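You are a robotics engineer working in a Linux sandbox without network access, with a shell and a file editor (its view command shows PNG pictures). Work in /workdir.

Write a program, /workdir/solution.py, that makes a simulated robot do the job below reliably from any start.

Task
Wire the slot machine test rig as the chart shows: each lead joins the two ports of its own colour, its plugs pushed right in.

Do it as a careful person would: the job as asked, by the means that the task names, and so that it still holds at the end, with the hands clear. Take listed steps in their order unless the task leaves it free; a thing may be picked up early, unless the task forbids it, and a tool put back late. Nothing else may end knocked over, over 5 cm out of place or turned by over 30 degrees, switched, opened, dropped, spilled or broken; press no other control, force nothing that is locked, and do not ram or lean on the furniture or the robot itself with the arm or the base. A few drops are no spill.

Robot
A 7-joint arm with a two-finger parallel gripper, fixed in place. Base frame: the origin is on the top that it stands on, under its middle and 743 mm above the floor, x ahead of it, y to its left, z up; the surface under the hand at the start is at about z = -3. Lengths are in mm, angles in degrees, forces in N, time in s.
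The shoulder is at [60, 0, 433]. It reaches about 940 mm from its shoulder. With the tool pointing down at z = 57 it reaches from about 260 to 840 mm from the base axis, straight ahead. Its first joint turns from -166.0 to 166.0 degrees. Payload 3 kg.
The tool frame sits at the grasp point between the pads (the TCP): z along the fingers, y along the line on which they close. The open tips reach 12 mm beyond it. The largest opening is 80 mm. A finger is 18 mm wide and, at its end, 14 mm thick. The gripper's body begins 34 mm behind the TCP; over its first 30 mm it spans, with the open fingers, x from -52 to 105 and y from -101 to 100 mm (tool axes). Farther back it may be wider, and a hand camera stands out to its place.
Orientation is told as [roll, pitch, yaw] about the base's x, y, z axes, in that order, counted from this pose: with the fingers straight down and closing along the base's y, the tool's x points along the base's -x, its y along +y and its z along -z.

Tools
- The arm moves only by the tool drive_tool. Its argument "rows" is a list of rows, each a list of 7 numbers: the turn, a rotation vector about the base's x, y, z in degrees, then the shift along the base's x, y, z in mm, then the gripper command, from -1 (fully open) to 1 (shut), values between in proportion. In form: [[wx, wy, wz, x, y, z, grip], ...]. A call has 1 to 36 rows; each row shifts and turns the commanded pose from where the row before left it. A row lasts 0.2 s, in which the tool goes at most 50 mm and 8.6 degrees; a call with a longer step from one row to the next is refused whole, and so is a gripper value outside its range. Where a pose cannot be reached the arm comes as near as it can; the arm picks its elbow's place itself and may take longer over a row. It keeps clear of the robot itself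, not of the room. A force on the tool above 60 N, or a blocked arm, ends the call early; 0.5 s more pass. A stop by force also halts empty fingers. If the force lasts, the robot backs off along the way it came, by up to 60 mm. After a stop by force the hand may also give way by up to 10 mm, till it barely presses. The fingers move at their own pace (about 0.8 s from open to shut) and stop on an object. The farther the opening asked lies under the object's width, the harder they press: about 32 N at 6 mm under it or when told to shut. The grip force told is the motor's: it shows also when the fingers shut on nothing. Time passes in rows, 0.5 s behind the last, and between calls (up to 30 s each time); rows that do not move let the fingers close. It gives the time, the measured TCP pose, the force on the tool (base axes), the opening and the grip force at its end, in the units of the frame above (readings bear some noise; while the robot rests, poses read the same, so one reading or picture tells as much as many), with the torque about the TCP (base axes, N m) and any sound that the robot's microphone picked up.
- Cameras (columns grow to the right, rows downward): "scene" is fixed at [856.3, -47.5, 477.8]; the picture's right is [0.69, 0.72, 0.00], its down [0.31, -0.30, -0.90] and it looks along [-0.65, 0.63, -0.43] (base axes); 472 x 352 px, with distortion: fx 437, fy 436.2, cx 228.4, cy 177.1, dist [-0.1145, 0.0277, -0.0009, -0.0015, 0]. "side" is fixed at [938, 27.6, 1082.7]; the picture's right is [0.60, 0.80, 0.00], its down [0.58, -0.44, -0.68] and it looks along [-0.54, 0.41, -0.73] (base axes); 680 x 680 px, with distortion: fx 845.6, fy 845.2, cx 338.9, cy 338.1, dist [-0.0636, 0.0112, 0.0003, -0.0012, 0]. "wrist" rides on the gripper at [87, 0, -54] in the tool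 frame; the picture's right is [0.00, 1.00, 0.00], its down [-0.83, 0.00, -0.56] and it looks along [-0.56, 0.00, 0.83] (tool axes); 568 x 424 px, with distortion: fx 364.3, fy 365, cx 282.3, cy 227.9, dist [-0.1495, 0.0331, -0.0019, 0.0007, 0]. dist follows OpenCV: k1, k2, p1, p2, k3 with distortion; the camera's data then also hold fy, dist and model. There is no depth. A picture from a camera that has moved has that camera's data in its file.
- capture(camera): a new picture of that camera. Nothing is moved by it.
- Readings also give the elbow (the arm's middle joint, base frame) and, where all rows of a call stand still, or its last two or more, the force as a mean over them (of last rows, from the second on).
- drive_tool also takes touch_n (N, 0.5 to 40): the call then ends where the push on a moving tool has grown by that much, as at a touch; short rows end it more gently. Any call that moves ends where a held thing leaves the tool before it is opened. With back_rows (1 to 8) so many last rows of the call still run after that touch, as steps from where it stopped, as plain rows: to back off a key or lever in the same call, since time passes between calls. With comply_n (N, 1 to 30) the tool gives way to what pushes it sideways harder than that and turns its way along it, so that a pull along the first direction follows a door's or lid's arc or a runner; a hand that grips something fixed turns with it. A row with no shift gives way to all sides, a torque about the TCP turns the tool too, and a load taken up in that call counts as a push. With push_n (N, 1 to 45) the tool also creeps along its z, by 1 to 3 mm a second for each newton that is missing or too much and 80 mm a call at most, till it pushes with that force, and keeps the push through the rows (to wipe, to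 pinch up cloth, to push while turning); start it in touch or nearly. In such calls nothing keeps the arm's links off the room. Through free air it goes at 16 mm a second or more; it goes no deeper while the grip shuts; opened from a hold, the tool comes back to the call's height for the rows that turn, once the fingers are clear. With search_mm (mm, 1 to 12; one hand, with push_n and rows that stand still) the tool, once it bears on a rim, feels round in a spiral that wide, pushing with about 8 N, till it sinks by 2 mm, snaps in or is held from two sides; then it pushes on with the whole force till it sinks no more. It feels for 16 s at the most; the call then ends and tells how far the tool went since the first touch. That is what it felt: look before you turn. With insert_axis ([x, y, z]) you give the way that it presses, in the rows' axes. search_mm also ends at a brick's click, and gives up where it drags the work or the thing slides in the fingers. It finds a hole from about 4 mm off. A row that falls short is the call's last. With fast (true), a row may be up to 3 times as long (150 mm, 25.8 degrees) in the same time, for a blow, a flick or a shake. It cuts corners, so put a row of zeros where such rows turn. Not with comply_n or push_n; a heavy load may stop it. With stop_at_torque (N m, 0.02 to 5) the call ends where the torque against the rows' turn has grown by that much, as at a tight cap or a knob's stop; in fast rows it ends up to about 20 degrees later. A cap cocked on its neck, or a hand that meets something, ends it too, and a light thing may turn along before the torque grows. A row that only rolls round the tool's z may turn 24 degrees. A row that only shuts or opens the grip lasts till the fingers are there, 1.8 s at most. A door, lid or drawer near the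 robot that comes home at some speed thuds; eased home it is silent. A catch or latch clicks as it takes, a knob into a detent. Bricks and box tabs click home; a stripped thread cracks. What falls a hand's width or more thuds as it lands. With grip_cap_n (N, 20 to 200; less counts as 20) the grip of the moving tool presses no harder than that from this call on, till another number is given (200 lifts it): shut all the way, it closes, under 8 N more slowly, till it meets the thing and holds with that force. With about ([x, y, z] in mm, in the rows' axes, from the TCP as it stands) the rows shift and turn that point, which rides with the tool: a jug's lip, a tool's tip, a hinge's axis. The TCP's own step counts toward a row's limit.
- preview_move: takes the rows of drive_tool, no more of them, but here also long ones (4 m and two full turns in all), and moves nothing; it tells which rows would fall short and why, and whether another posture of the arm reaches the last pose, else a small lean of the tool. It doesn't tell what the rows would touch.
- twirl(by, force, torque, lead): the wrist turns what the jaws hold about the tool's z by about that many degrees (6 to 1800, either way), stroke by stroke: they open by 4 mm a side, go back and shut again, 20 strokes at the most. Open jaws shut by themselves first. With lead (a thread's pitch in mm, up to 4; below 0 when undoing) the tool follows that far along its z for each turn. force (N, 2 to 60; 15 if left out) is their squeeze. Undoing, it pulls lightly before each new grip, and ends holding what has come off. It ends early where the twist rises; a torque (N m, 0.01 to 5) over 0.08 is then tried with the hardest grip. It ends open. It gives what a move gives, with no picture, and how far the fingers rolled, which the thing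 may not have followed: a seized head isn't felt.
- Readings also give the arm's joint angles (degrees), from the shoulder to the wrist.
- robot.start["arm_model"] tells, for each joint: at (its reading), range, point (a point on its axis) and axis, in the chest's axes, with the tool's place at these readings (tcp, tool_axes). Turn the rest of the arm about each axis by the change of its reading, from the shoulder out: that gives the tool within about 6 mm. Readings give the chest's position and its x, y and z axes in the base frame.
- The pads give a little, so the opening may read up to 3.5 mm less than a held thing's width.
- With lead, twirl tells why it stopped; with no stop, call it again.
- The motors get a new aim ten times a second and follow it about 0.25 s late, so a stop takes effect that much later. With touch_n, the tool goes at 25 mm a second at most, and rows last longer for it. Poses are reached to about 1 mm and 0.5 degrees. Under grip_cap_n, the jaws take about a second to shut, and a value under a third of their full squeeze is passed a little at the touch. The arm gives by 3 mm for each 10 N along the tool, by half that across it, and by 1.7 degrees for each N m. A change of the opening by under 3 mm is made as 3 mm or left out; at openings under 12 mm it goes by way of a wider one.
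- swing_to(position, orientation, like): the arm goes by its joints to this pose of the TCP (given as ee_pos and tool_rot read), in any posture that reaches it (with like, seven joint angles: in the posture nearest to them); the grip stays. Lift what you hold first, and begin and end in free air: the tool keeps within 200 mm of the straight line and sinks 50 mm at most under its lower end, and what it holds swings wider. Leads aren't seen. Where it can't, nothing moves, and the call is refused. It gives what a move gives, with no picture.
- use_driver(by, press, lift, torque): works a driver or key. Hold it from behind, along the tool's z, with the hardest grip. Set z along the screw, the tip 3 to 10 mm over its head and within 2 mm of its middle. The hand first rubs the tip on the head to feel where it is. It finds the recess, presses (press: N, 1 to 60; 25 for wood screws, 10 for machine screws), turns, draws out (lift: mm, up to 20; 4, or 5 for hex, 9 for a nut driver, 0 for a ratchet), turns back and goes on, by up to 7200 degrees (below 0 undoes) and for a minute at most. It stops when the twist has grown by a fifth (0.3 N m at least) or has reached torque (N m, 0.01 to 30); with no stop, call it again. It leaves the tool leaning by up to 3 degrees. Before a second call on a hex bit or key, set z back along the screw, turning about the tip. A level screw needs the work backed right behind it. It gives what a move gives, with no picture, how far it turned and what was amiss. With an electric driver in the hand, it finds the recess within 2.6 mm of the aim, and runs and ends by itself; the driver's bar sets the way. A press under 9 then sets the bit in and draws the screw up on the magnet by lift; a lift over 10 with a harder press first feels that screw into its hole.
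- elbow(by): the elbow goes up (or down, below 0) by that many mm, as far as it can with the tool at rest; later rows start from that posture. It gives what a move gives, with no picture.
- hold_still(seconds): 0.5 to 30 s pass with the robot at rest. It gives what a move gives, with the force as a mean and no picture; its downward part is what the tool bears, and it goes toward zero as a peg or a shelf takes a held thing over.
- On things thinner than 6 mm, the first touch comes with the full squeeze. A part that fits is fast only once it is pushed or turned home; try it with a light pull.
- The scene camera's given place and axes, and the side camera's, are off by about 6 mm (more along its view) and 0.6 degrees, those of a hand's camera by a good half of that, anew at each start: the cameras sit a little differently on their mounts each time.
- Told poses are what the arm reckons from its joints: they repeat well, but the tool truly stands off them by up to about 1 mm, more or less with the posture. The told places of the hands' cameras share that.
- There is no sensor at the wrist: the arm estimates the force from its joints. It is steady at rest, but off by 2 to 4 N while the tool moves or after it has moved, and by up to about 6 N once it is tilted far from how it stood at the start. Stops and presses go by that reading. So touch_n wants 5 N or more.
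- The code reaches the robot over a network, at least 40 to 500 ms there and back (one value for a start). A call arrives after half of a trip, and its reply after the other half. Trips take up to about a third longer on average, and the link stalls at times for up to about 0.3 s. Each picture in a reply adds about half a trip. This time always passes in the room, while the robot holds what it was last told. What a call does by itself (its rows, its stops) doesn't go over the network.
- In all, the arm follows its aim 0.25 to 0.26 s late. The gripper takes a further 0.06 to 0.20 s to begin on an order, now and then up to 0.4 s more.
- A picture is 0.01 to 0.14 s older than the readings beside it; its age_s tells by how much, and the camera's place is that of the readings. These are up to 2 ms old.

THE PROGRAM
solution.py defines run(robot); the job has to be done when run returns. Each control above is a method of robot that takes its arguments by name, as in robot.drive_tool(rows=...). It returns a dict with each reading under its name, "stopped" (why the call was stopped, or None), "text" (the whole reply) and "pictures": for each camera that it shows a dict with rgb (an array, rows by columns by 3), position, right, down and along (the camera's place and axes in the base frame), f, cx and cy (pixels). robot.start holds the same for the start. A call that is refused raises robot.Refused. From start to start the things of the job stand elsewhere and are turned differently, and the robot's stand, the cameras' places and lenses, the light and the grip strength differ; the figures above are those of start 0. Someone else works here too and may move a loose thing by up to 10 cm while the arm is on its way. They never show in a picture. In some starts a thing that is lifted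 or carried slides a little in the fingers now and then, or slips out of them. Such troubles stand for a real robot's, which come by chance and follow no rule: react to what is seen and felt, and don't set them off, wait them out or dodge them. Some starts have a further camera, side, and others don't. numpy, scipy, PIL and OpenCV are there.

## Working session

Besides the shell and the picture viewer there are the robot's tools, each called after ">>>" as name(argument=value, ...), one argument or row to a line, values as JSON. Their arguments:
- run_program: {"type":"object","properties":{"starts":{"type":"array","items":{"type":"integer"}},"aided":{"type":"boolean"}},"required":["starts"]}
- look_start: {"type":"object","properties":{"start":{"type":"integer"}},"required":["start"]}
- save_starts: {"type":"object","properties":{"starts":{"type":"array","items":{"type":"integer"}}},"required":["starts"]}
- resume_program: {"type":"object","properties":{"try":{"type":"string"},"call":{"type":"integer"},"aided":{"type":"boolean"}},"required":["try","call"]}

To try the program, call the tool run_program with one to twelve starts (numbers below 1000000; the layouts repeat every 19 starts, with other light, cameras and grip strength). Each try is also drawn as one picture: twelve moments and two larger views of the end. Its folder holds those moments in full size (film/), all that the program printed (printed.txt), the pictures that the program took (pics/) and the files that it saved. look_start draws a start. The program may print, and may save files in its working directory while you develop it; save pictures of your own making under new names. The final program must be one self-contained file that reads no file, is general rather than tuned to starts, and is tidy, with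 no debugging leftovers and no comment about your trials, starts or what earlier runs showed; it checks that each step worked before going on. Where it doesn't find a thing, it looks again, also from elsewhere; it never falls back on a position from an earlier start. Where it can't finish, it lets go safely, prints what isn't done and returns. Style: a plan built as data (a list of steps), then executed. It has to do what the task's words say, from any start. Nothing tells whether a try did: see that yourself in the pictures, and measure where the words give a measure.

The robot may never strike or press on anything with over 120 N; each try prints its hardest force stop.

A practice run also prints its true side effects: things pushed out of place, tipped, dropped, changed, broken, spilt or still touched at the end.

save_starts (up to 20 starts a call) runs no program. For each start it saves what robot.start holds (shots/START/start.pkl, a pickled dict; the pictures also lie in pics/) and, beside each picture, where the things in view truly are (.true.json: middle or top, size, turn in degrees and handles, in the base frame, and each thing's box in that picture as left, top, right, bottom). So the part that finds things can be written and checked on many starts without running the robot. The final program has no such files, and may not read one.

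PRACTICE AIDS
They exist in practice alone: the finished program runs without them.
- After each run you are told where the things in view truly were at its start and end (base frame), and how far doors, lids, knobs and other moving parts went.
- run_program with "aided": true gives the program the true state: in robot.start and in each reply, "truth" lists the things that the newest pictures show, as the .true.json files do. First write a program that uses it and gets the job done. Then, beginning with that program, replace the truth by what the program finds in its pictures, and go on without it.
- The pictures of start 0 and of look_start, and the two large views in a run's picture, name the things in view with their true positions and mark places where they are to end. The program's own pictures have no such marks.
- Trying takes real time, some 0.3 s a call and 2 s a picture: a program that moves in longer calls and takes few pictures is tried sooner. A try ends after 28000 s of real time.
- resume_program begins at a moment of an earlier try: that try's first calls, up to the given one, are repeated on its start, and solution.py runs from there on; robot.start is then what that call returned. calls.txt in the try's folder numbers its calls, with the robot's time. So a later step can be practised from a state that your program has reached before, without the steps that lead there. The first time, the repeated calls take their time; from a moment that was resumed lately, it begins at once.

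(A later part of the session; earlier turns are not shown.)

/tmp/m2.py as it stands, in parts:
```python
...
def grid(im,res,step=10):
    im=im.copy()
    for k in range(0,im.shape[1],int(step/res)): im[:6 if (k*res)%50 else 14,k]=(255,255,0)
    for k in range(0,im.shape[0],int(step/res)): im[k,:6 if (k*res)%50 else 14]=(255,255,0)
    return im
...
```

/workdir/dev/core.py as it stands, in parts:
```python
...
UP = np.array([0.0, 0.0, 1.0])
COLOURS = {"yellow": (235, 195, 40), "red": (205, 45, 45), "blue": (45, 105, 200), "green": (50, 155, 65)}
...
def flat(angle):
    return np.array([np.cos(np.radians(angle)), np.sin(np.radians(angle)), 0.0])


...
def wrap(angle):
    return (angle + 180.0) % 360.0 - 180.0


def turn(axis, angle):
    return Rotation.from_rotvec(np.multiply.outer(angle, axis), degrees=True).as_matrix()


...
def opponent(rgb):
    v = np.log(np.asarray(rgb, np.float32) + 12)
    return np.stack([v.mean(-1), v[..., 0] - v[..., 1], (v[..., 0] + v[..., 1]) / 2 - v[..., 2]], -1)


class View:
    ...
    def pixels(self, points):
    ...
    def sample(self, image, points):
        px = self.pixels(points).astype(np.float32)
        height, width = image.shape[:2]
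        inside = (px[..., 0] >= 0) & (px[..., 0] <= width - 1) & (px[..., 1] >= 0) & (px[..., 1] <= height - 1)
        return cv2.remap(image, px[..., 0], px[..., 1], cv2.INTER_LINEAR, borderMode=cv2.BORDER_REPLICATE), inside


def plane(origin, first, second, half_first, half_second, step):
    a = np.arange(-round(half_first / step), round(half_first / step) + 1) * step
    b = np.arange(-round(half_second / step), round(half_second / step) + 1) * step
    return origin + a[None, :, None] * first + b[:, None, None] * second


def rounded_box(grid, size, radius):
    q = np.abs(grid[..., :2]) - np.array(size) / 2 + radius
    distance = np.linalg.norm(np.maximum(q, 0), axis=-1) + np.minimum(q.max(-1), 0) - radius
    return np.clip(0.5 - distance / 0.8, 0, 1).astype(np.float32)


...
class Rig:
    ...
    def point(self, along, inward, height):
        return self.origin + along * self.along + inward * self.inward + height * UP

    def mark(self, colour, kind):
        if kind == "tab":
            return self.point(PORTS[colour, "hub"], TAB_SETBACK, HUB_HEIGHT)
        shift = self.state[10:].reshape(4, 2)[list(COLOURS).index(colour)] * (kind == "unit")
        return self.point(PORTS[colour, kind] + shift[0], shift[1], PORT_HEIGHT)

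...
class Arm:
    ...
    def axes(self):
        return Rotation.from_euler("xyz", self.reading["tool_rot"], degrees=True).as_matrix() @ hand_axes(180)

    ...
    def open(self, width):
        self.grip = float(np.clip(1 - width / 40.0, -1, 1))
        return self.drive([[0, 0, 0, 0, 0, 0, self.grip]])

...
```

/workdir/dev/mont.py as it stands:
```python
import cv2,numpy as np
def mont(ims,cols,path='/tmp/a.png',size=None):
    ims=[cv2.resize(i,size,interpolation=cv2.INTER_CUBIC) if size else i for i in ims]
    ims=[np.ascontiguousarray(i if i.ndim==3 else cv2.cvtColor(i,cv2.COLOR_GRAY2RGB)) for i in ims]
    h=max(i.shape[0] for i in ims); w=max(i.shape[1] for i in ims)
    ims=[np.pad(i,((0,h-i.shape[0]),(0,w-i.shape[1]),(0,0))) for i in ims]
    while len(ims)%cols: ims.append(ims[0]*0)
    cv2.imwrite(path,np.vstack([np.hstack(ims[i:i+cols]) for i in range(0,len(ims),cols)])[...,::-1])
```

```bash
cd /workdir && cat dev/e4.py; echo; cat runs/006_start9/say.txt | head -60; cat runs/007_start13/say.txt; cat runs/007_start0/say.txt; ls runs/008_start1 runs/008_start1/pics; nproc
```

```text
def run(robot):
    arm,rig=survey(robot); T=true_plugs(robot,rig); n=rig.inward; u=rig.along
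    def say(tag,r,port):
        d=np.array(r['ee_pos'])-port; f=np.array(r['wrist_force'])
        extra=[l for l in r['text'].split('\n') if l.split(':')[0] not in ('clock','ee_pos','tool_rot','wrist_force','torque','gripper_width','gripper_force','joint angles','elbow','chest position','chest axes',"joints allow a turn about the tool's z of")]
        print(tag,r['clock'],'pos',np.round([d@u,d@n,d[2]],1),'F',np.round([f@u,f@n,f[2]],1),'w',r['gripper_width'],r['gripper_force'],[e[:230] for e in extra])
    for c in ('green','red'):
        P,h,nose=T[c][0]; ax=hand_axes(h,30); g=P-3*flat(h); g[2]=rig.origin[2]+15.8
        arm.move([*arm.pos[:2],110]); arm.move(g+60*UP,ax); arm.open(36); arm.picture()
        arm.move(g+12*UP,ax); arm.move(g,ax,step=5); say('down',arm.reading,g); arm.open(0); say('shut',arm.reading,g); arm.picture()
        hz=arm.pos[2]-rig.origin[2]-7
        arm.move(arm.pos+30*UP,step=15); ax=hand_axes(rig.heading,30); port=rig.mark(c,'hub')-(20+nose)*n+hz*UP
        arm.move(port-15*n,ax,step=25); say('pre',arm.reading,port); arm.picture()
        for du,dz in ((0,0),(1,0),(0,1),(-2,0),(0,-2)):
            o=du*u+dz*UP
            arm.move(port-4*n+o,ax); arm.move(port-3*n+o,ax); say(f'at {du} {dz}',arm.reading,port)
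            say('  touch',arm.move(port+o+(nose+3)*n,ax,step=1.5,touch_n=7),port)
            if (du,dz)==(0,0): arm.picture()
            if du<0 or dz<0 or (du,dz)==(0,0):
                say('  search',arm.drive([[0,0,0,0,0,0,1]]*2,push_n=25,search_mm=4,insert_axis=n.tolist()),port)
            if (du,dz)==(0,0): arm.picture()
            say('  back',arm.move(arm.pos-(nose+14)*n,step=3),port)
        arm.picture(); arm.move(port-3*n,ax); say('final',arm.drive([[0,0,0,0,0,0,1]]*2,push_n=44,search_mm=4,insert_axis=n.tolist()),port); arm.picture()
        say('open',arm.open(30),port); arm.move(arm.pos+40*UP-40*n); arm.picture()

down 34.2 pos [ 2.7 -1.6  2. ] F [ 0.9 -0.3 -0.2] w 29.4 0.0   j4 48.6
half 35.5 pos [ 0.6 -0.8 -0.1] F [ 0.7 -1.  -0.4] w 23.5 0.0   j4 49.1
shut 36.8 pos [-0.1 -0.2 -0.1] F [ 0.2 -0.7  0.2] w 19.2 51.8   j4 50.0
up 38.1 pos [-0.3  0.3 29.5] F [ 0.1 -0.3 -1.2] w 19.2 51.4   j4 56.2
wait 46.8 pos [ 0.   0.8 29.6] F [ 0.2 -0.2 -1.5] w 19.2 51.0   j4 56.2
pre 49.2 pos [ -0.8 -14.3   0.9] F [-0.6 -0.4 -1.5] w 19.2 51.2   j4 27.0
pre 50.1 pos [ 0.3 -3.3 -0.3] F [-0.2 -1.  -0.3] w 19.2 51.0   j4 30.6
touch 52.7 pos [-0.4  9.1  0.1] F [ -0.7 -13.6  -1. ] w 18.9 51.6 snap  j4 37.8
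open 54.1 pos [-0.4  9.1  0. ] F [-0.  -1.5 -0.9] w 30.0 0.0   j4 37.8
down 42.2 pos [-9.6  7.6 38.2] F [-0.3 -0.4  1.2] w 30.4 0.0  row 7: the force on the tool passed its limit at  j4 62.6
half 43.3 pos [-6.5  6.9 39.1] F [-0.9  0.1  0.8] w 40.3 0.0  row 1: the force on the tool passed its limit at  j4 61.5
shut 44.7 pos [-6.4  8.  34.2] F [-3.3  2.6 -0.8] w 0.0 0.0  row 3: the force on the tool passed its limit at  j4 57.9
up 46.8 pos [-4.9  6.6 65.1] F [-1.8  2.6 -0.2] w 0.0 0.0   j4 63.2
wait 56.3 pos [-4.7  6.8 65.3] F [-1.7  2.6 -0.2] w 0.0 0.1   j4 63.1
pre 58.9 pos [  0.7 -15.3   0.8] F [-1.1  2.   2.6] w 0.0 0.1   j4 69.1
pre 60.6 pos [-0.5 -2.5 -0.8] F [-0.8  1.   1.1] w 0.0 0.0   j4 70.6
touch 63.5 pos [-0.2 16.2  0.3] F [-0.9  1.9  0.8] w 0.0 0.1   j4 72.4
push 65.8 pos [-0.2 28.2 -0. ] F [-1.8  2.   1.4] w 0.0 0.1   j4 73.4
open 67.9 pos [-0.2 28.2 -0. ] F [-1.9  2.   1.3] w 30.0 0.0   j4 73.4
runs/008_start1:
calls.txt
film
film.png
log.pkl
pics
printed.txt
say.txt
solution.py
state.pkl

runs/008_start1/pics:
000_scene.json
000_scene.png
000_side.json
000_side.png
000_wrist.json
000_wrist.png
003_wrist.json
003_wrist.png
007_wrist.json
007_wrist.png
009_wrist.json
009_wrist.png
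012_wrist.json
012_wrist.png
014_wrist.json
014_wrist.png
017_wrist.json
017_wrist.png
020_wrist.json
020_wrist.png
023_wrist.json
023_wrist.png
027_wrist.json
027_wrist.png
029_wrist.json
029_wrist.png
033_wrist.json
033_wrist.png
035_wrist.json
035_wrist.png
037_wrist.json
037_wrist.png
040_wrist.json
040_wrist.png
042_wrist.json
042_wrist.png
045_wrist.json
045_wrist.png
047_wrist.json
047_wrist.png
050_wrist.json
050_wrist.png
052_wrist.json
052_wrist.png
054_wrist.json
054_wrist.png
057_wrist.json
057_wrist.png
2cat: runs/006_start9/say.txt: No such file or directory
```

View /workdir/start0/pics/000_side.png

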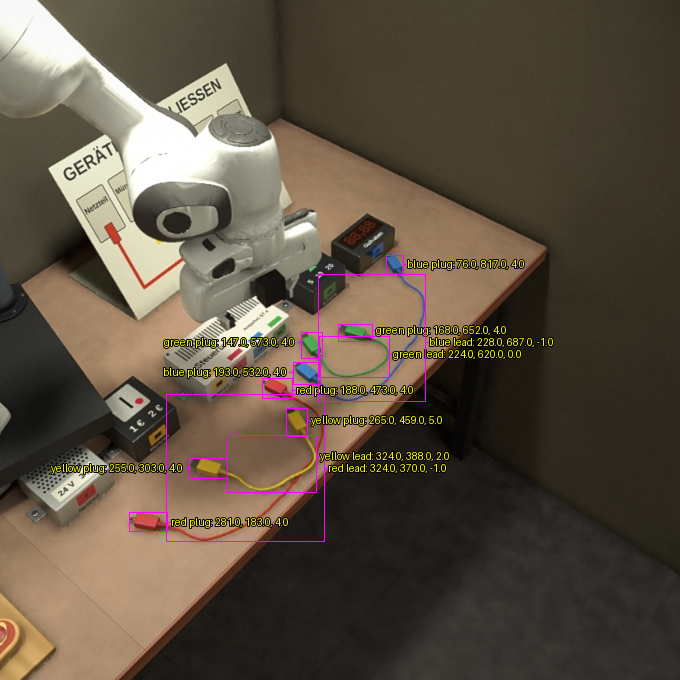

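```bash
cd /workdir && cat > dev/data.py <<'E'
import pickle,sys,numpy as np
sys.path.insert(0,'/workdir/dev')
from core import *
from mont import mont
NOSE={'red':9,'blue':8,'yellow':12,'green':12}
def load(s):
    log=pickle.load(open(f'/workdir/runs/008_start{s}/log.pkl','rb'))
    rig=Rig(np.zeros(3),0); rig.state=pickle.load(open(f'/workdir/runs/008_start{s}/state.pkl','rb'))
    caps=[]; last=None; T={}
    for nm,k,r in log:
        if 'ee_pos' in r: last=r
        for t in r.get('truth',[]):
            if 'plug' in t['name']: T[tuple(t['centre'])]=t
        if nm=='capture': caps.append((r['pictures']['wrist'],last))
    plugs=[]
    for t in sorted(T.values(),key=lambda t:np.hypot(t['centre'][0]-60,t['centre'][1])):
        c=t['name'].split()[0]; h=t['yaw']+90
        plugs.append((c,np.array(t['centre'])+flat(h)*(13-NOSE[c])/2,h,t))
    return rig,caps,plugs
S=[1,2,3,4,6,7,8,14,17,18]
E
cat > /tmp/v.py <<'E'
import sys; sys.path.insert(0,'/workdir/dev')
from data import *
ims=[]
for s in (1,2,8,18):
    rig,caps,plugs=load(s)
    if s==1: print(plugs[0][3])
    for p,r in caps[10:13]: ims.append(p['rgb'])
mont(ims,3)
E
python3 /tmp/v.py
```

```text
{'name': 'yellow plug', 'centre': [246.0, -206.0, 2.0], 'size': [19.0, 14.0, 59.0], 'yaw': -15.0, 'tilt': 90, 'foot_top_z': [-5.0, 9.0]}
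```

View /tmp/a.png

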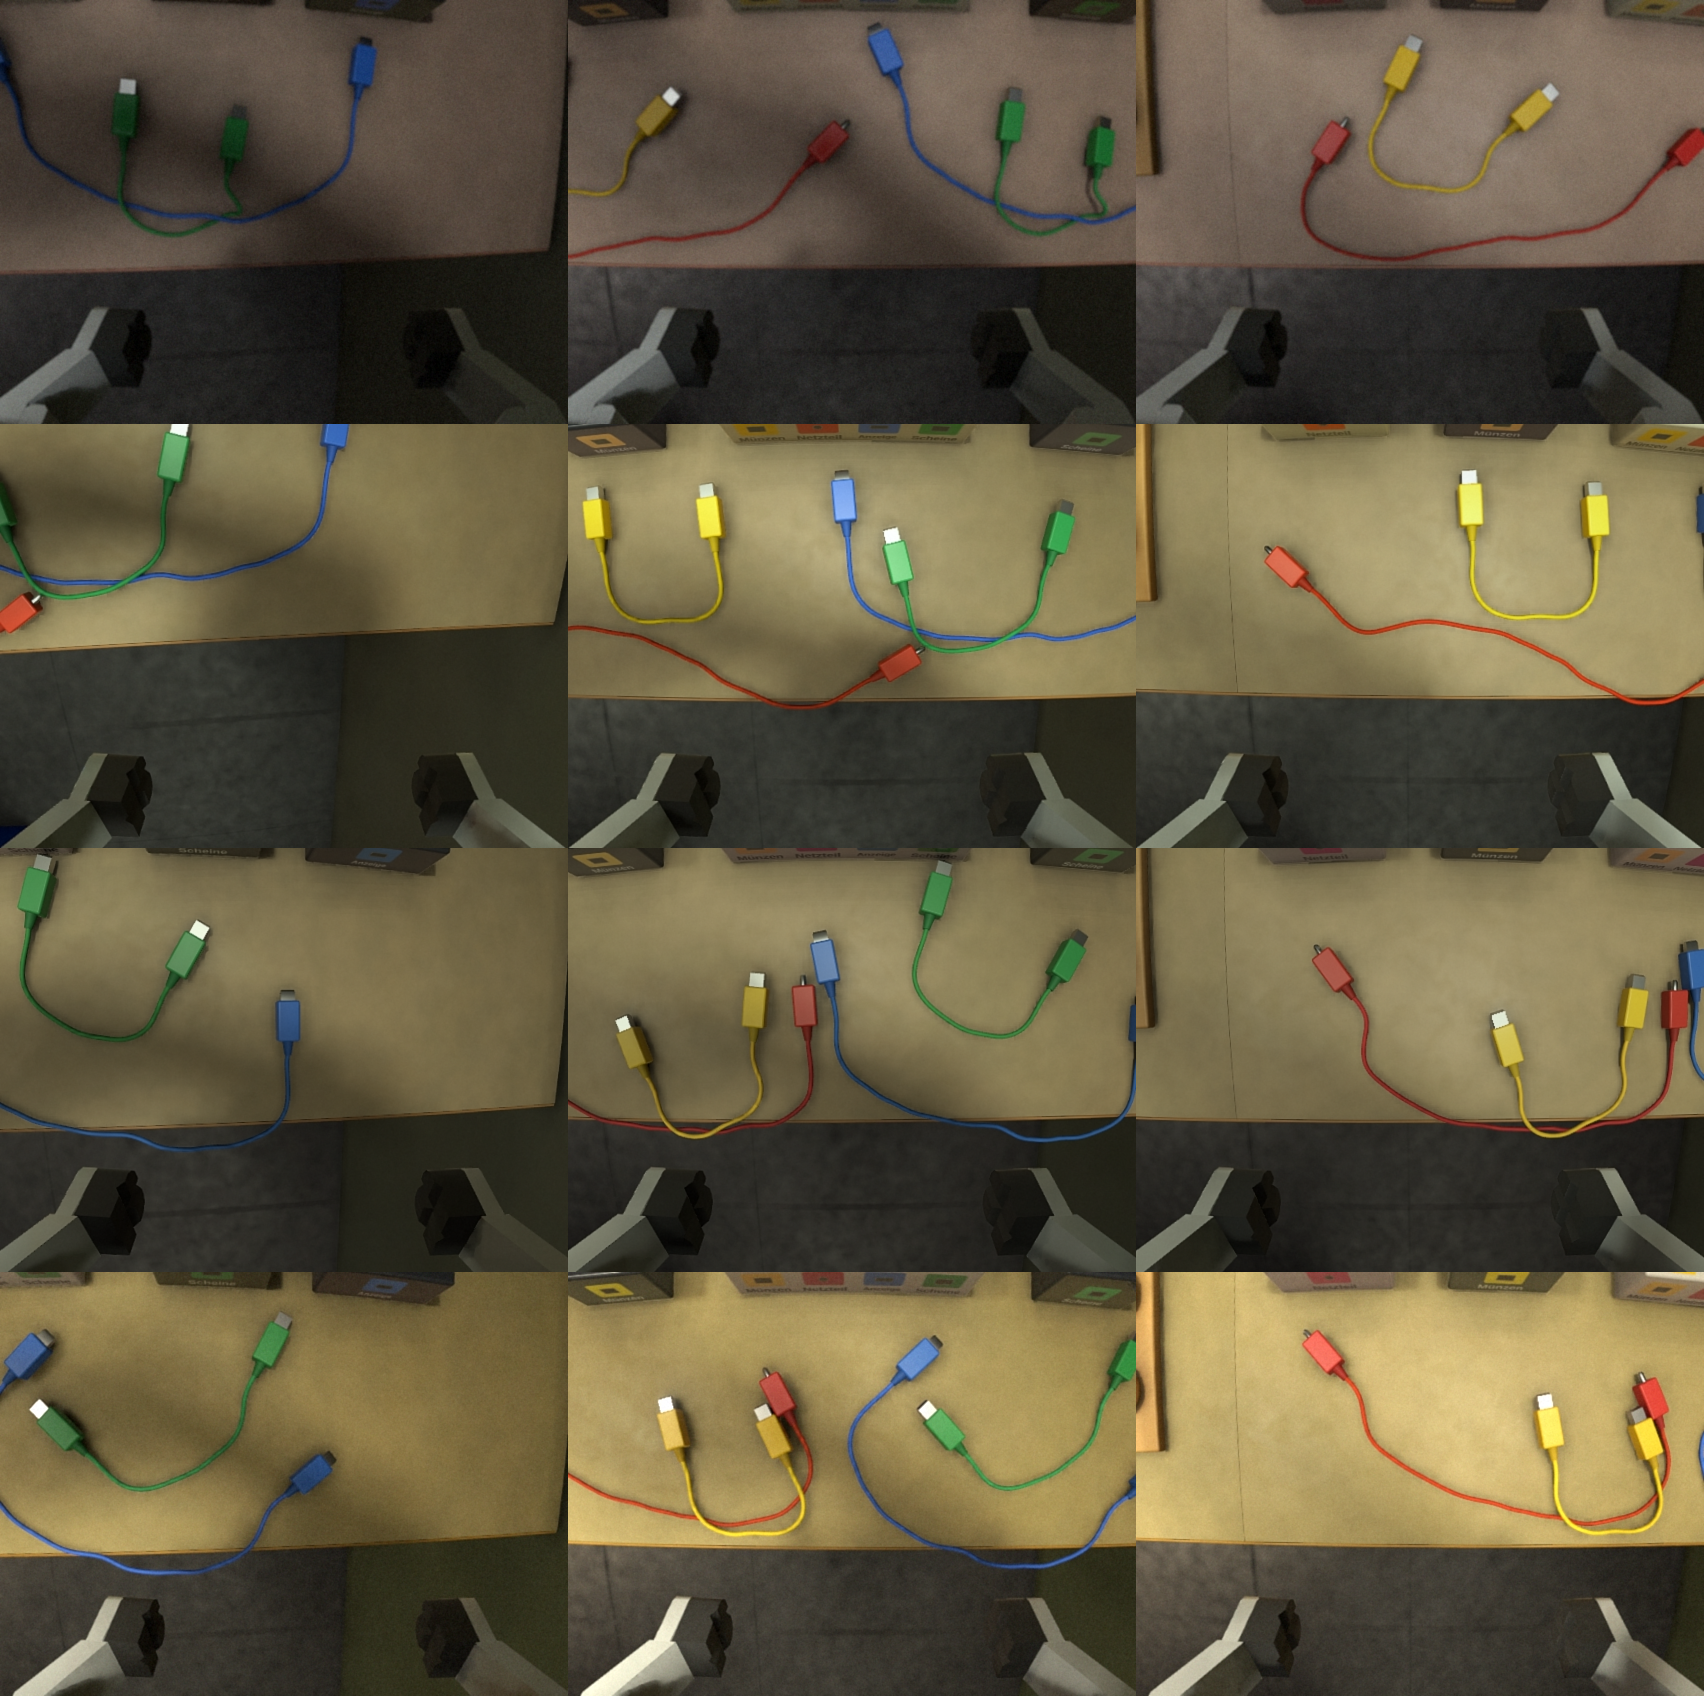

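```bash
cd /workdir && cat > /tmp/v.py <<'E'
import sys; sys.path.insert(0,'/workdir/dev')
from data import *
ims=[]
for s in S:
    rig,caps,plugs=load(s)
    for (p,r),(c,P,h,t) in zip(caps[13:],plugs):
        v=View(p,rig.mount); x,y=v.pixels(P).astype(int)
        im=np.pad(p['rgb'],((120,120),(120,120),(0,0)))[y+120-85:y+120+85,x+120-85:x+120+85]
        ims.append(im)
mont(ims,8)
E
python3 /tmp/v.py
```

```text
(no output)
```

View /tmp/a.png

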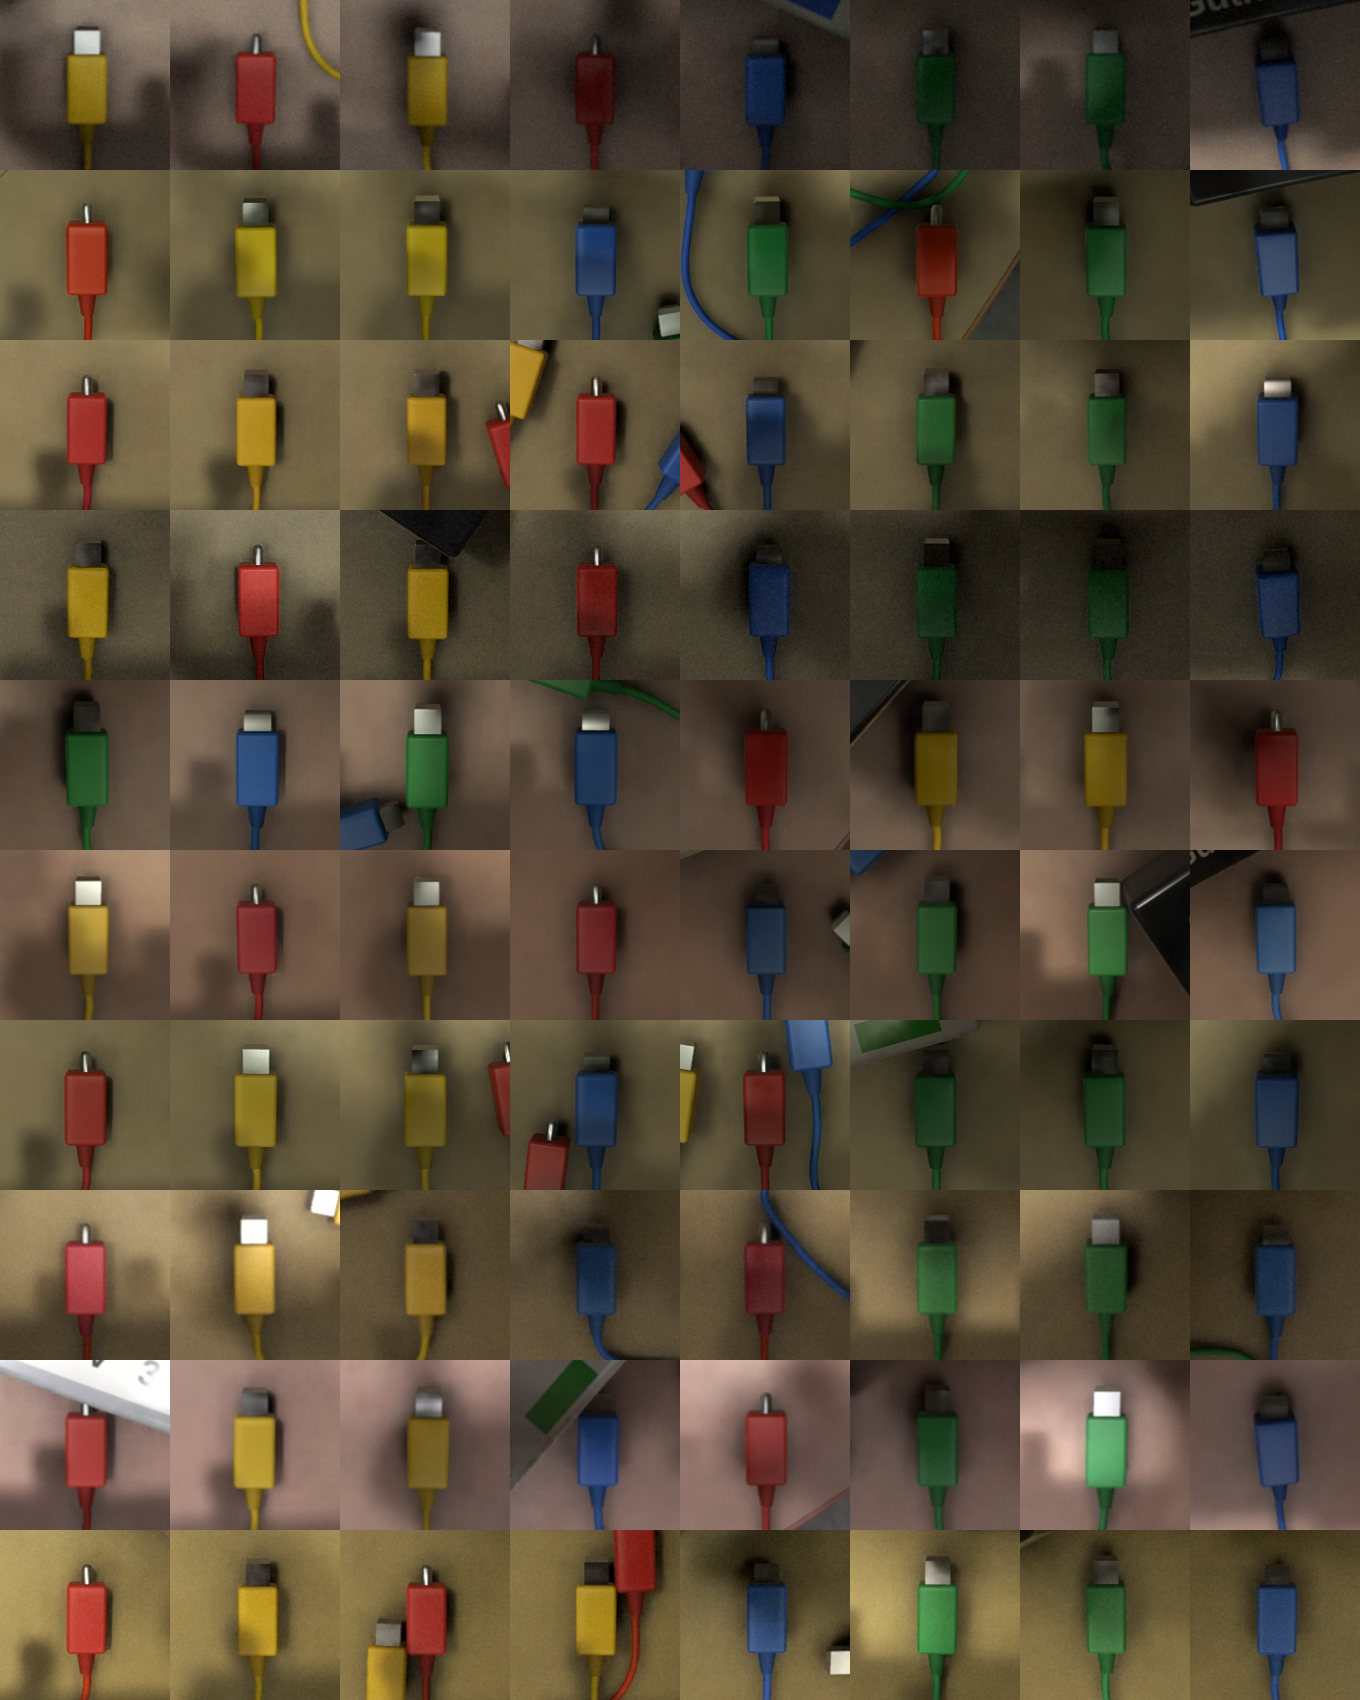

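```bash
cd /workdir && cat > /tmp/v.py <<'E'
import sys; sys.path.insert(0,'/workdir/dev')
from data import *
import matplotlib; matplotlib.use('Agg'); import matplotlib.pyplot as plt
fig,ax=plt.subplots(3,4,figsize=(16,11)); ax=ax.ravel()
for a,s in zip(ax,S):
    rig,caps,plugs=load(s)
    for k,(p,r) in enumerate(caps[10:]):
        v=View(p,rig.mount); im=opponent(cv2.GaussianBlur(p['rgb'],(0,0),1))
        tb,ok=v.sample(im,plane(rig.point(0,-110,0),rig.along,rig.inward,450,90,12)); tb=tb[ok]
        a.plot(tb[:,1],tb[:,2],'.',c='gray',ms=1)
        for c,P,h,t in plugs:
            q,ok=v.sample(im,plane(P+7*UP,flat(h),flat(h+90),13,6,3)); q=q[ok]
            a.plot(q[:,1],q[:,2],'.',c={'yellow':'orange'}.get(c,c),ms=1)
    a.set_title(s); a.set_xlim(-1.5,2); a.set_ylim(-1.5,2); a.grid()
plt.tight_layout(); plt.savefig('/tmp/a.png',dpi=80)
E
python3 /tmp/v.py
```

```text
Traceback (most recent call last):
  File "/tmp/v.py", line 3, in <module>
    import matplotlib; matplotlib.use('Agg'); import matplotlib.pyplot as plt
    ^^^^^^^^^^^^^^^^^
ModuleNotFoundError: No module named 'matplotlib'
```

View /tmp/a.png

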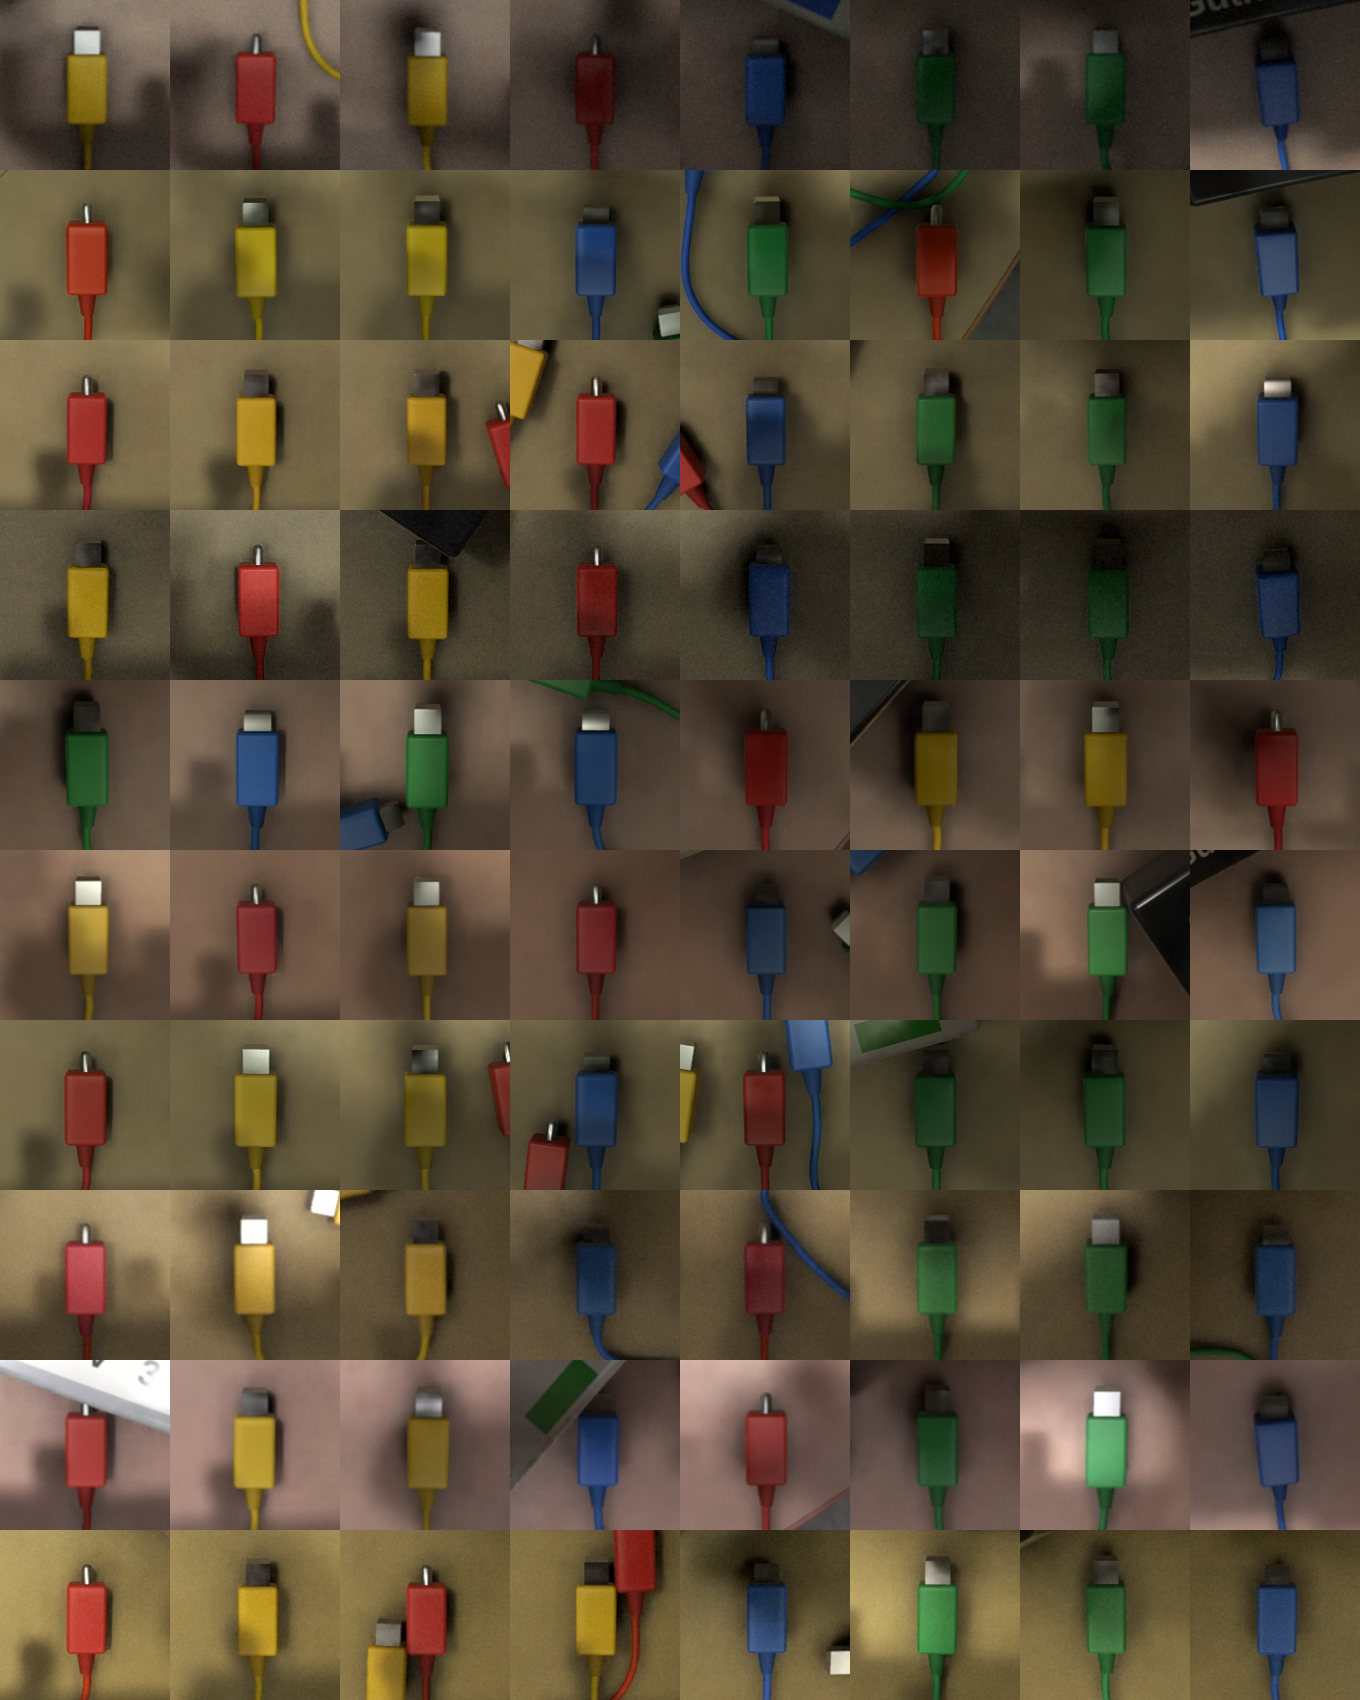

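```bash
cd /workdir && cat > /tmp/v.py <<'E'
import sys; sys.path.insert(0,'/workdir/dev')
from data import *
ims=[]
def chroma(rgb):
    v=np.log(np.asarray(rgb,np.float32)+3)
    return np.stack([v.mean(-1), v[...,0]-v[...,1], (v[...,0]+v[...,1])/2-v[...,2]],-1)
for s in S:
    rig,caps,plugs=load(s); can=np.full((280,280,3),255,np.uint8)
    for g in range(-2,3): can[140-g*60,:]=220; can[:,140+g*60]=220
    def put(q,col):
        x=np.clip(140+q[:,1]*60,0,279).astype(int); y=np.clip(140-q[:,2]*60,0,279).astype(int); can[y,x]=col
    for k,(p,r) in enumerate(caps[10:]):
        v=View(p,rig.mount); im=chroma(cv2.GaussianBlur(p['rgb'],(0,0),1))
        tb,ok=v.sample(im,plane(rig.point(0,-110,0),rig.along,rig.inward,400,90,12)); put(tb[ok],(120,120,120))
    for k,(p,r) in enumerate(caps[10:]):
        v=View(p,rig.mount); im=chroma(cv2.GaussianBlur(p['rgb'],(0,0),1))
        for c,P,h,t in plugs:
            q,ok=v.sample(im,plane(P+7*UP,flat(h),flat(h+90),13,6,3)); put(q[ok],COLOURS[c])
    ims.append(can)
mont(ims,5)
E
python3 /tmp/v.py
```

```text
(no output)
```

View /tmp/a.png

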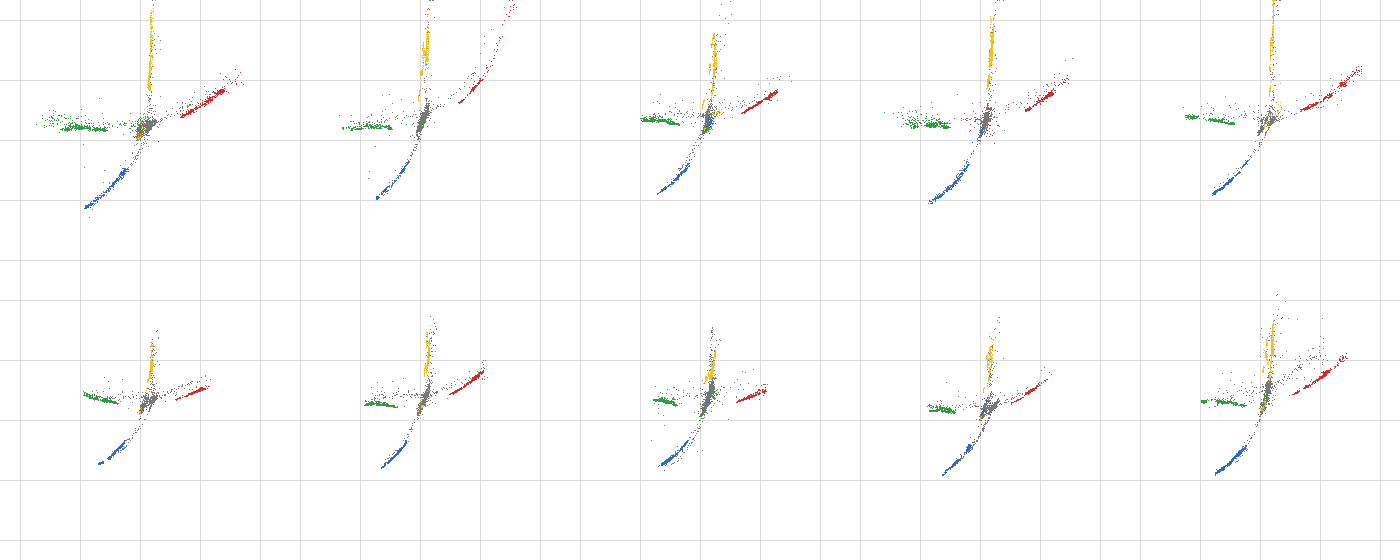

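```bash
cd /workdir && cat > dev/see.py <<'E'


BODY = np.array([34.0, 19.0, 14.0])
NOSES = {"yellow": 12.0, "red": 9.0, "blue": 8.0, "green": 12.0}
RELIEF = 13.0
DEVICES = {"red": (96, 100, 48), "yellow": (86, 100, 56), "hub": (198, 100, 52), "green": (90, 104, 60), "blue": (110, 60, 50)}


def tints(rgb, table):
    """How far each pixel leans to each lead's colour: above 0 it has that colour."""
    tone = opponent(rgb)
    red, warm = tone[..., 1], tone[..., 2]
    return {
        "yellow": np.minimum(1.5 * (warm - table[2] - 0.1) + 0.5 * np.clip(tone[..., 0] - table[0], -0.1, 0.3), 2 * (0.3 - np.abs(red - 0.13))),
        "red": red - 0.36,
        "blue": np.minimum(-warm - 0.15, 0.5 * red - warm - 0.05),
        "green": np.minimum(-red - 0.13, warm - 0.5 * red),
    }


def outline(heading, step):
    grid = plane(np.zeros(3), flat(0), flat(90), 34, 34, step) @ turn(UP, heading)
    x, y = grid[..., 0], np.abs(grid[..., 1])
    body = rounded_box(grid, BODY[:2] + 1, 2.0)
    tail = (x < -16) & (x > -31) & (y < 4.5 + (x + 17) * 0.12)
    halo = rounded_box(grid + [2.5, 0, 0], BODY[:2] + [19, 12], 5.0)
    inside = np.maximum(body, tail)
    rim = halo * (1 - inside)
    return np.float32(inside / inside.sum() - rim / rim.sum())


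class Chart:
    """One picture laid flat on the table, with the share of each lead's colour at every spot."""

    def __init__(self, view, rig, centre, reach, hidden=(), step=1.5):
        self.view, self.step = view, step
        self.grid = plane(np.r_[centre[:2], rig.origin[2] + 9], flat(0), flat(90), reach, reach, step)
        rgb, seen = view.sample(cv2.GaussianBlur(view.rgb, (0, 0), 0.8), self.grid)
        inward = (self.grid - rig.origin) @ rig.inward
        seen = np.uint8(seen & (inward < 40))
        for corners in hidden:
            rays = corners - view.eye
            shadow = view.eye + rays * ((self.grid[0, 0, 2] - view.eye[2]) / np.minimum(rays[:, 2:], -1))
            cv2.fillConvexPoly(seen, cv2.convexHull(np.int32((shadow - self.grid[0, 0])[:, :2] / step)), 0)
        self.seen = seen > 0
        top = self.seen & (inward > -210)
        tone = opponent(rgb)
        table = np.median(tone[top], 0) if top.any() else np.zeros(3)
        self.table = table
        light = cv2.medianBlur(np.uint8(tone[..., 0] * 40), 41) / 40.0
        self.shares = {c: np.float32(np.clip(0.5 + t / 0.2, 0, 1) * self.seen) for c, t in tints(rgb, [light, *table[1:]]).items()}

    def plugs(self, colour):
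        headings = np.arange(0, 360, 10)
        scores = np.stack([cv2.filter2D(self.shares[colour], -1, outline(h, self.step), borderType=cv2.BORDER_CONSTANT) for h in headings])
        best, found = scores.max(0), []
        for _ in range(3):
            row, col = np.unravel_index(best.argmax(), best.shape)
            found.append((float(best[row, col]), self.grid[row, col] - 2 * UP, float(headings[scores[:, row, col].argmax()])))
            cv2.circle(best, (int(col), int(row)), int(19 / self.step), 0, -1)
        return found


def device_boxes(rig):
    boxes = []
    for name, (width, depth, height) in DEVICES.items():
        face = np.zeros(2) if name == "hub" else (rig.mark(name, "unit") - rig.origin) @ np.c_[rig.along, rig.inward]
        boxes.append(np.array([[face[0] - width / 2, face[1], 0], [face[0] + width / 2, face[1] + depth, height]]))
    return boxes


def corners(rig, box):
    return np.array([rig.point(u, n, h) for u in box[:, 0] for n in box[:, 1] for h in box[:, 2]])
E
cat > dev/data.py <<'E'
import pickle,sys,numpy as np
sys.path.insert(0,'/workdir/dev')
exec(open('/workdir/dev/core.py').read()); exec(open('/workdir/dev/see.py').read())
from mont import mont
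NOSE={'red':9,'blue':8,'yellow':12,'green':12}
def load(s):
    log=pickle.load(open(f'/workdir/runs/008_start{s}/log.pkl','rb'))
    rig=Rig(np.zeros(3),0); rig.state=pickle.load(open(f'/workdir/runs/008_start{s}/state.pkl','rb'))
    caps=[]; last=None; T={}
    for nm,k,r in log:
        if 'ee_pos' in r: last=r
        for t in r.get('truth',[]):
            if 'plug' in t['name']: T[tuple(t['centre'])]=t
        if nm=='capture': caps.append((r['pictures']['wrist'],last))
    plugs=[]
    for t in sorted(T.values(),key=lambda t:np.hypot(t['centre'][0]-60,t['centre'][1])):
        c=t['name'].split()[0]; h=t['yaw']+90
        plugs.append((c,np.array(t['centre'])+flat(h)*(13-NOSE[c])/2,h,t))
    return rig,caps,plugs
S=[1,2,3,4,6,7,8,14,17,18]
E
cat > /tmp/v.py <<'E'
import sys; sys.path.insert(0,'/workdir/dev')
from data import *
import time
ims=[]; tp={c:[] for c in COLOURS}; fp={c:[] for c in COLOURS}; E=[]
t0=time.time()
for s in S:
    rig,caps,plugs=load(s); hid=[corners(rig,b) for b in device_boxes(rig)]
    for k,(p,r) in enumerate(caps[10:]):
        v=View(p,rig.mount); ce=v.eye+v.axes[2]*(v.eye[2]/-v.axes[2,2]); ch=Chart(v,rig,ce,min(300,v.eye[2]),hid)
        if k==1:
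            im=np.zeros((*ch.seen.shape,3))+ch.seen[...,None]*50.
            for c in COLOURS: im+=ch.shares[c][...,None]*COLOURS[c]
            ims.append(np.uint8(np.clip(im,0,255))[::-1])
        for c in COLOURS:
            F=ch.plugs(c); used=set()
            for c2,P,h,t in plugs:
                if c2!=c: continue
                idx=np.round((np.array([P+flat(h)*a+flat(h+90)*b for a in(-30,20) for b in (-10,10)])-ch.grid[0,0])[:,:2]/ch.step).astype(int)
                full=(idx>=0).all() and (idx<len(ch.seen)).all() and ch.seen[idx[:,1],idx[:,0]].all()
                d=[np.linalg.norm((f[1]-P)[:2]) for f in F]; i=int(np.argmin(d))
                for j in range(3):
                    if d[j]<(12 if full else 30): used.add(j)
                if full:
                    tp[c].append((F[i][0] if d[i]<12 else 0,s,k)); E.append((d[i],abs(wrap(F[i][2]-h)),s,k,c))
            fp[c]+=[(F[j][0],s,k) for j in range(3) if j not in used]
print(time.time()-t0)
for c in COLOURS: print(c,len(tp[c]),[(round(a,2),b,k) for a,b,k in sorted(tp[c])[:8]],'\n   fp',[(round(a,2),b,k) for a,b,k in sorted(fp[c])[::-1][:6]])
print([(round(e[0],1),round(e[1]),*e[2:]) for e in sorted(E,key=lambda e:-e[0])[:8]]); print([(round(e[0],1),round(e[1]),*e[2:]) for e in sorted(E,key=lambda e:-e[1])[:8]])
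mont(ims,4)
E
python3 /tmp/v.py
```

```text
80.86956977844238
yellow 90 [(0, 2, 2), (0, 3, 3), (0, 6, 0), (0, 17, 2), (0, 18, 4), (0.44, 7, 4), (0.53, 8, 4), (0.55, 3, 7)] 
   fp [(0.79, 6, 0), (0.78, 8, 2), (0.77, 17, 2), (0.74, 8, 3), (0.74, 7, 2), (0.72, 2, 2)]
red 61 [(0.55, 1, 7), (0.58, 18, 8), (0.61, 7, 3), (0.62, 6, 0), (0.63, 14, 2), (0.63, 7, 2), (0.65, 1, 5), (0.66, 3, 2)] 
   fp [(0.54, 18, 1), (0.52, 2, 2), (0.51, 4, 3), (0.5, 7, 2), (0.5, 8, 6), (0.5, 7, 1)]
blue 64 [(0.13, 3, 9), (0.44, 4, 8), (0.54, 3, 5), (0.64, 14, 9), (0.67, 4, 6), (0.68, 2, 9), (0.7, 7, 6), (0.7, 18, 5)] 
   fp [(0.5, 7, 0), (0.5, 7, 1), (0.49, 1, 1), (0.49, 2, 10), (0.49, 1, 6), (0.49, 1, 10)]
green 82 [(0.25, 14, 10), (0.42, 3, 7), (0.56, 18, 7), (0.57, 1, 8), (0.61, 1, 1), (0.62, 8, 8), (0.62, 4, 1), (0.62, 1, 9)] 
   fp [(0.52, 1, 9), (0.51, 17, 1), (0.51, 2, 8), (0.51, 6, 6), (0.51, 4, 0), (0.5, 1, 10)]
[(np.float64(162.0), 37, 17, 2, 'yellow'), (np.float64(119.4), 4, 6, 0, 'yellow'), (np.float64(107.6), 6, 2, 2, 'yellow'), (np.float64(89.0), 160, 18, 4, 'yellow'), (np.float64(19.9), 41, 3, 3, 'yellow'), (np.float64(11.8), 7, 14, 10, 'green'), (np.float64(10.0), 96, 3, 9, 'blue'), (np.float64(9.3), 94, 7, 4, 'yellow')]
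[(np.float64(1.3), 176, 1, 9, 'green'), (np.float64(89.0), 160, 18, 4, 'yellow'), (np.float64(4.4), 154, 7, 5, 'yellow'), (np.float64(7.0), 150, 4, 3, 'yellow'), (np.float64(8.4), 140, 1, 10, 'green'), (np.float64(5.7), 120, 1, 8, 'green'), (np.float64(5.4), 119, 3, 7, 'yellow'), (np.float64(10.0), 96, 3, 9, 'blue')]
```

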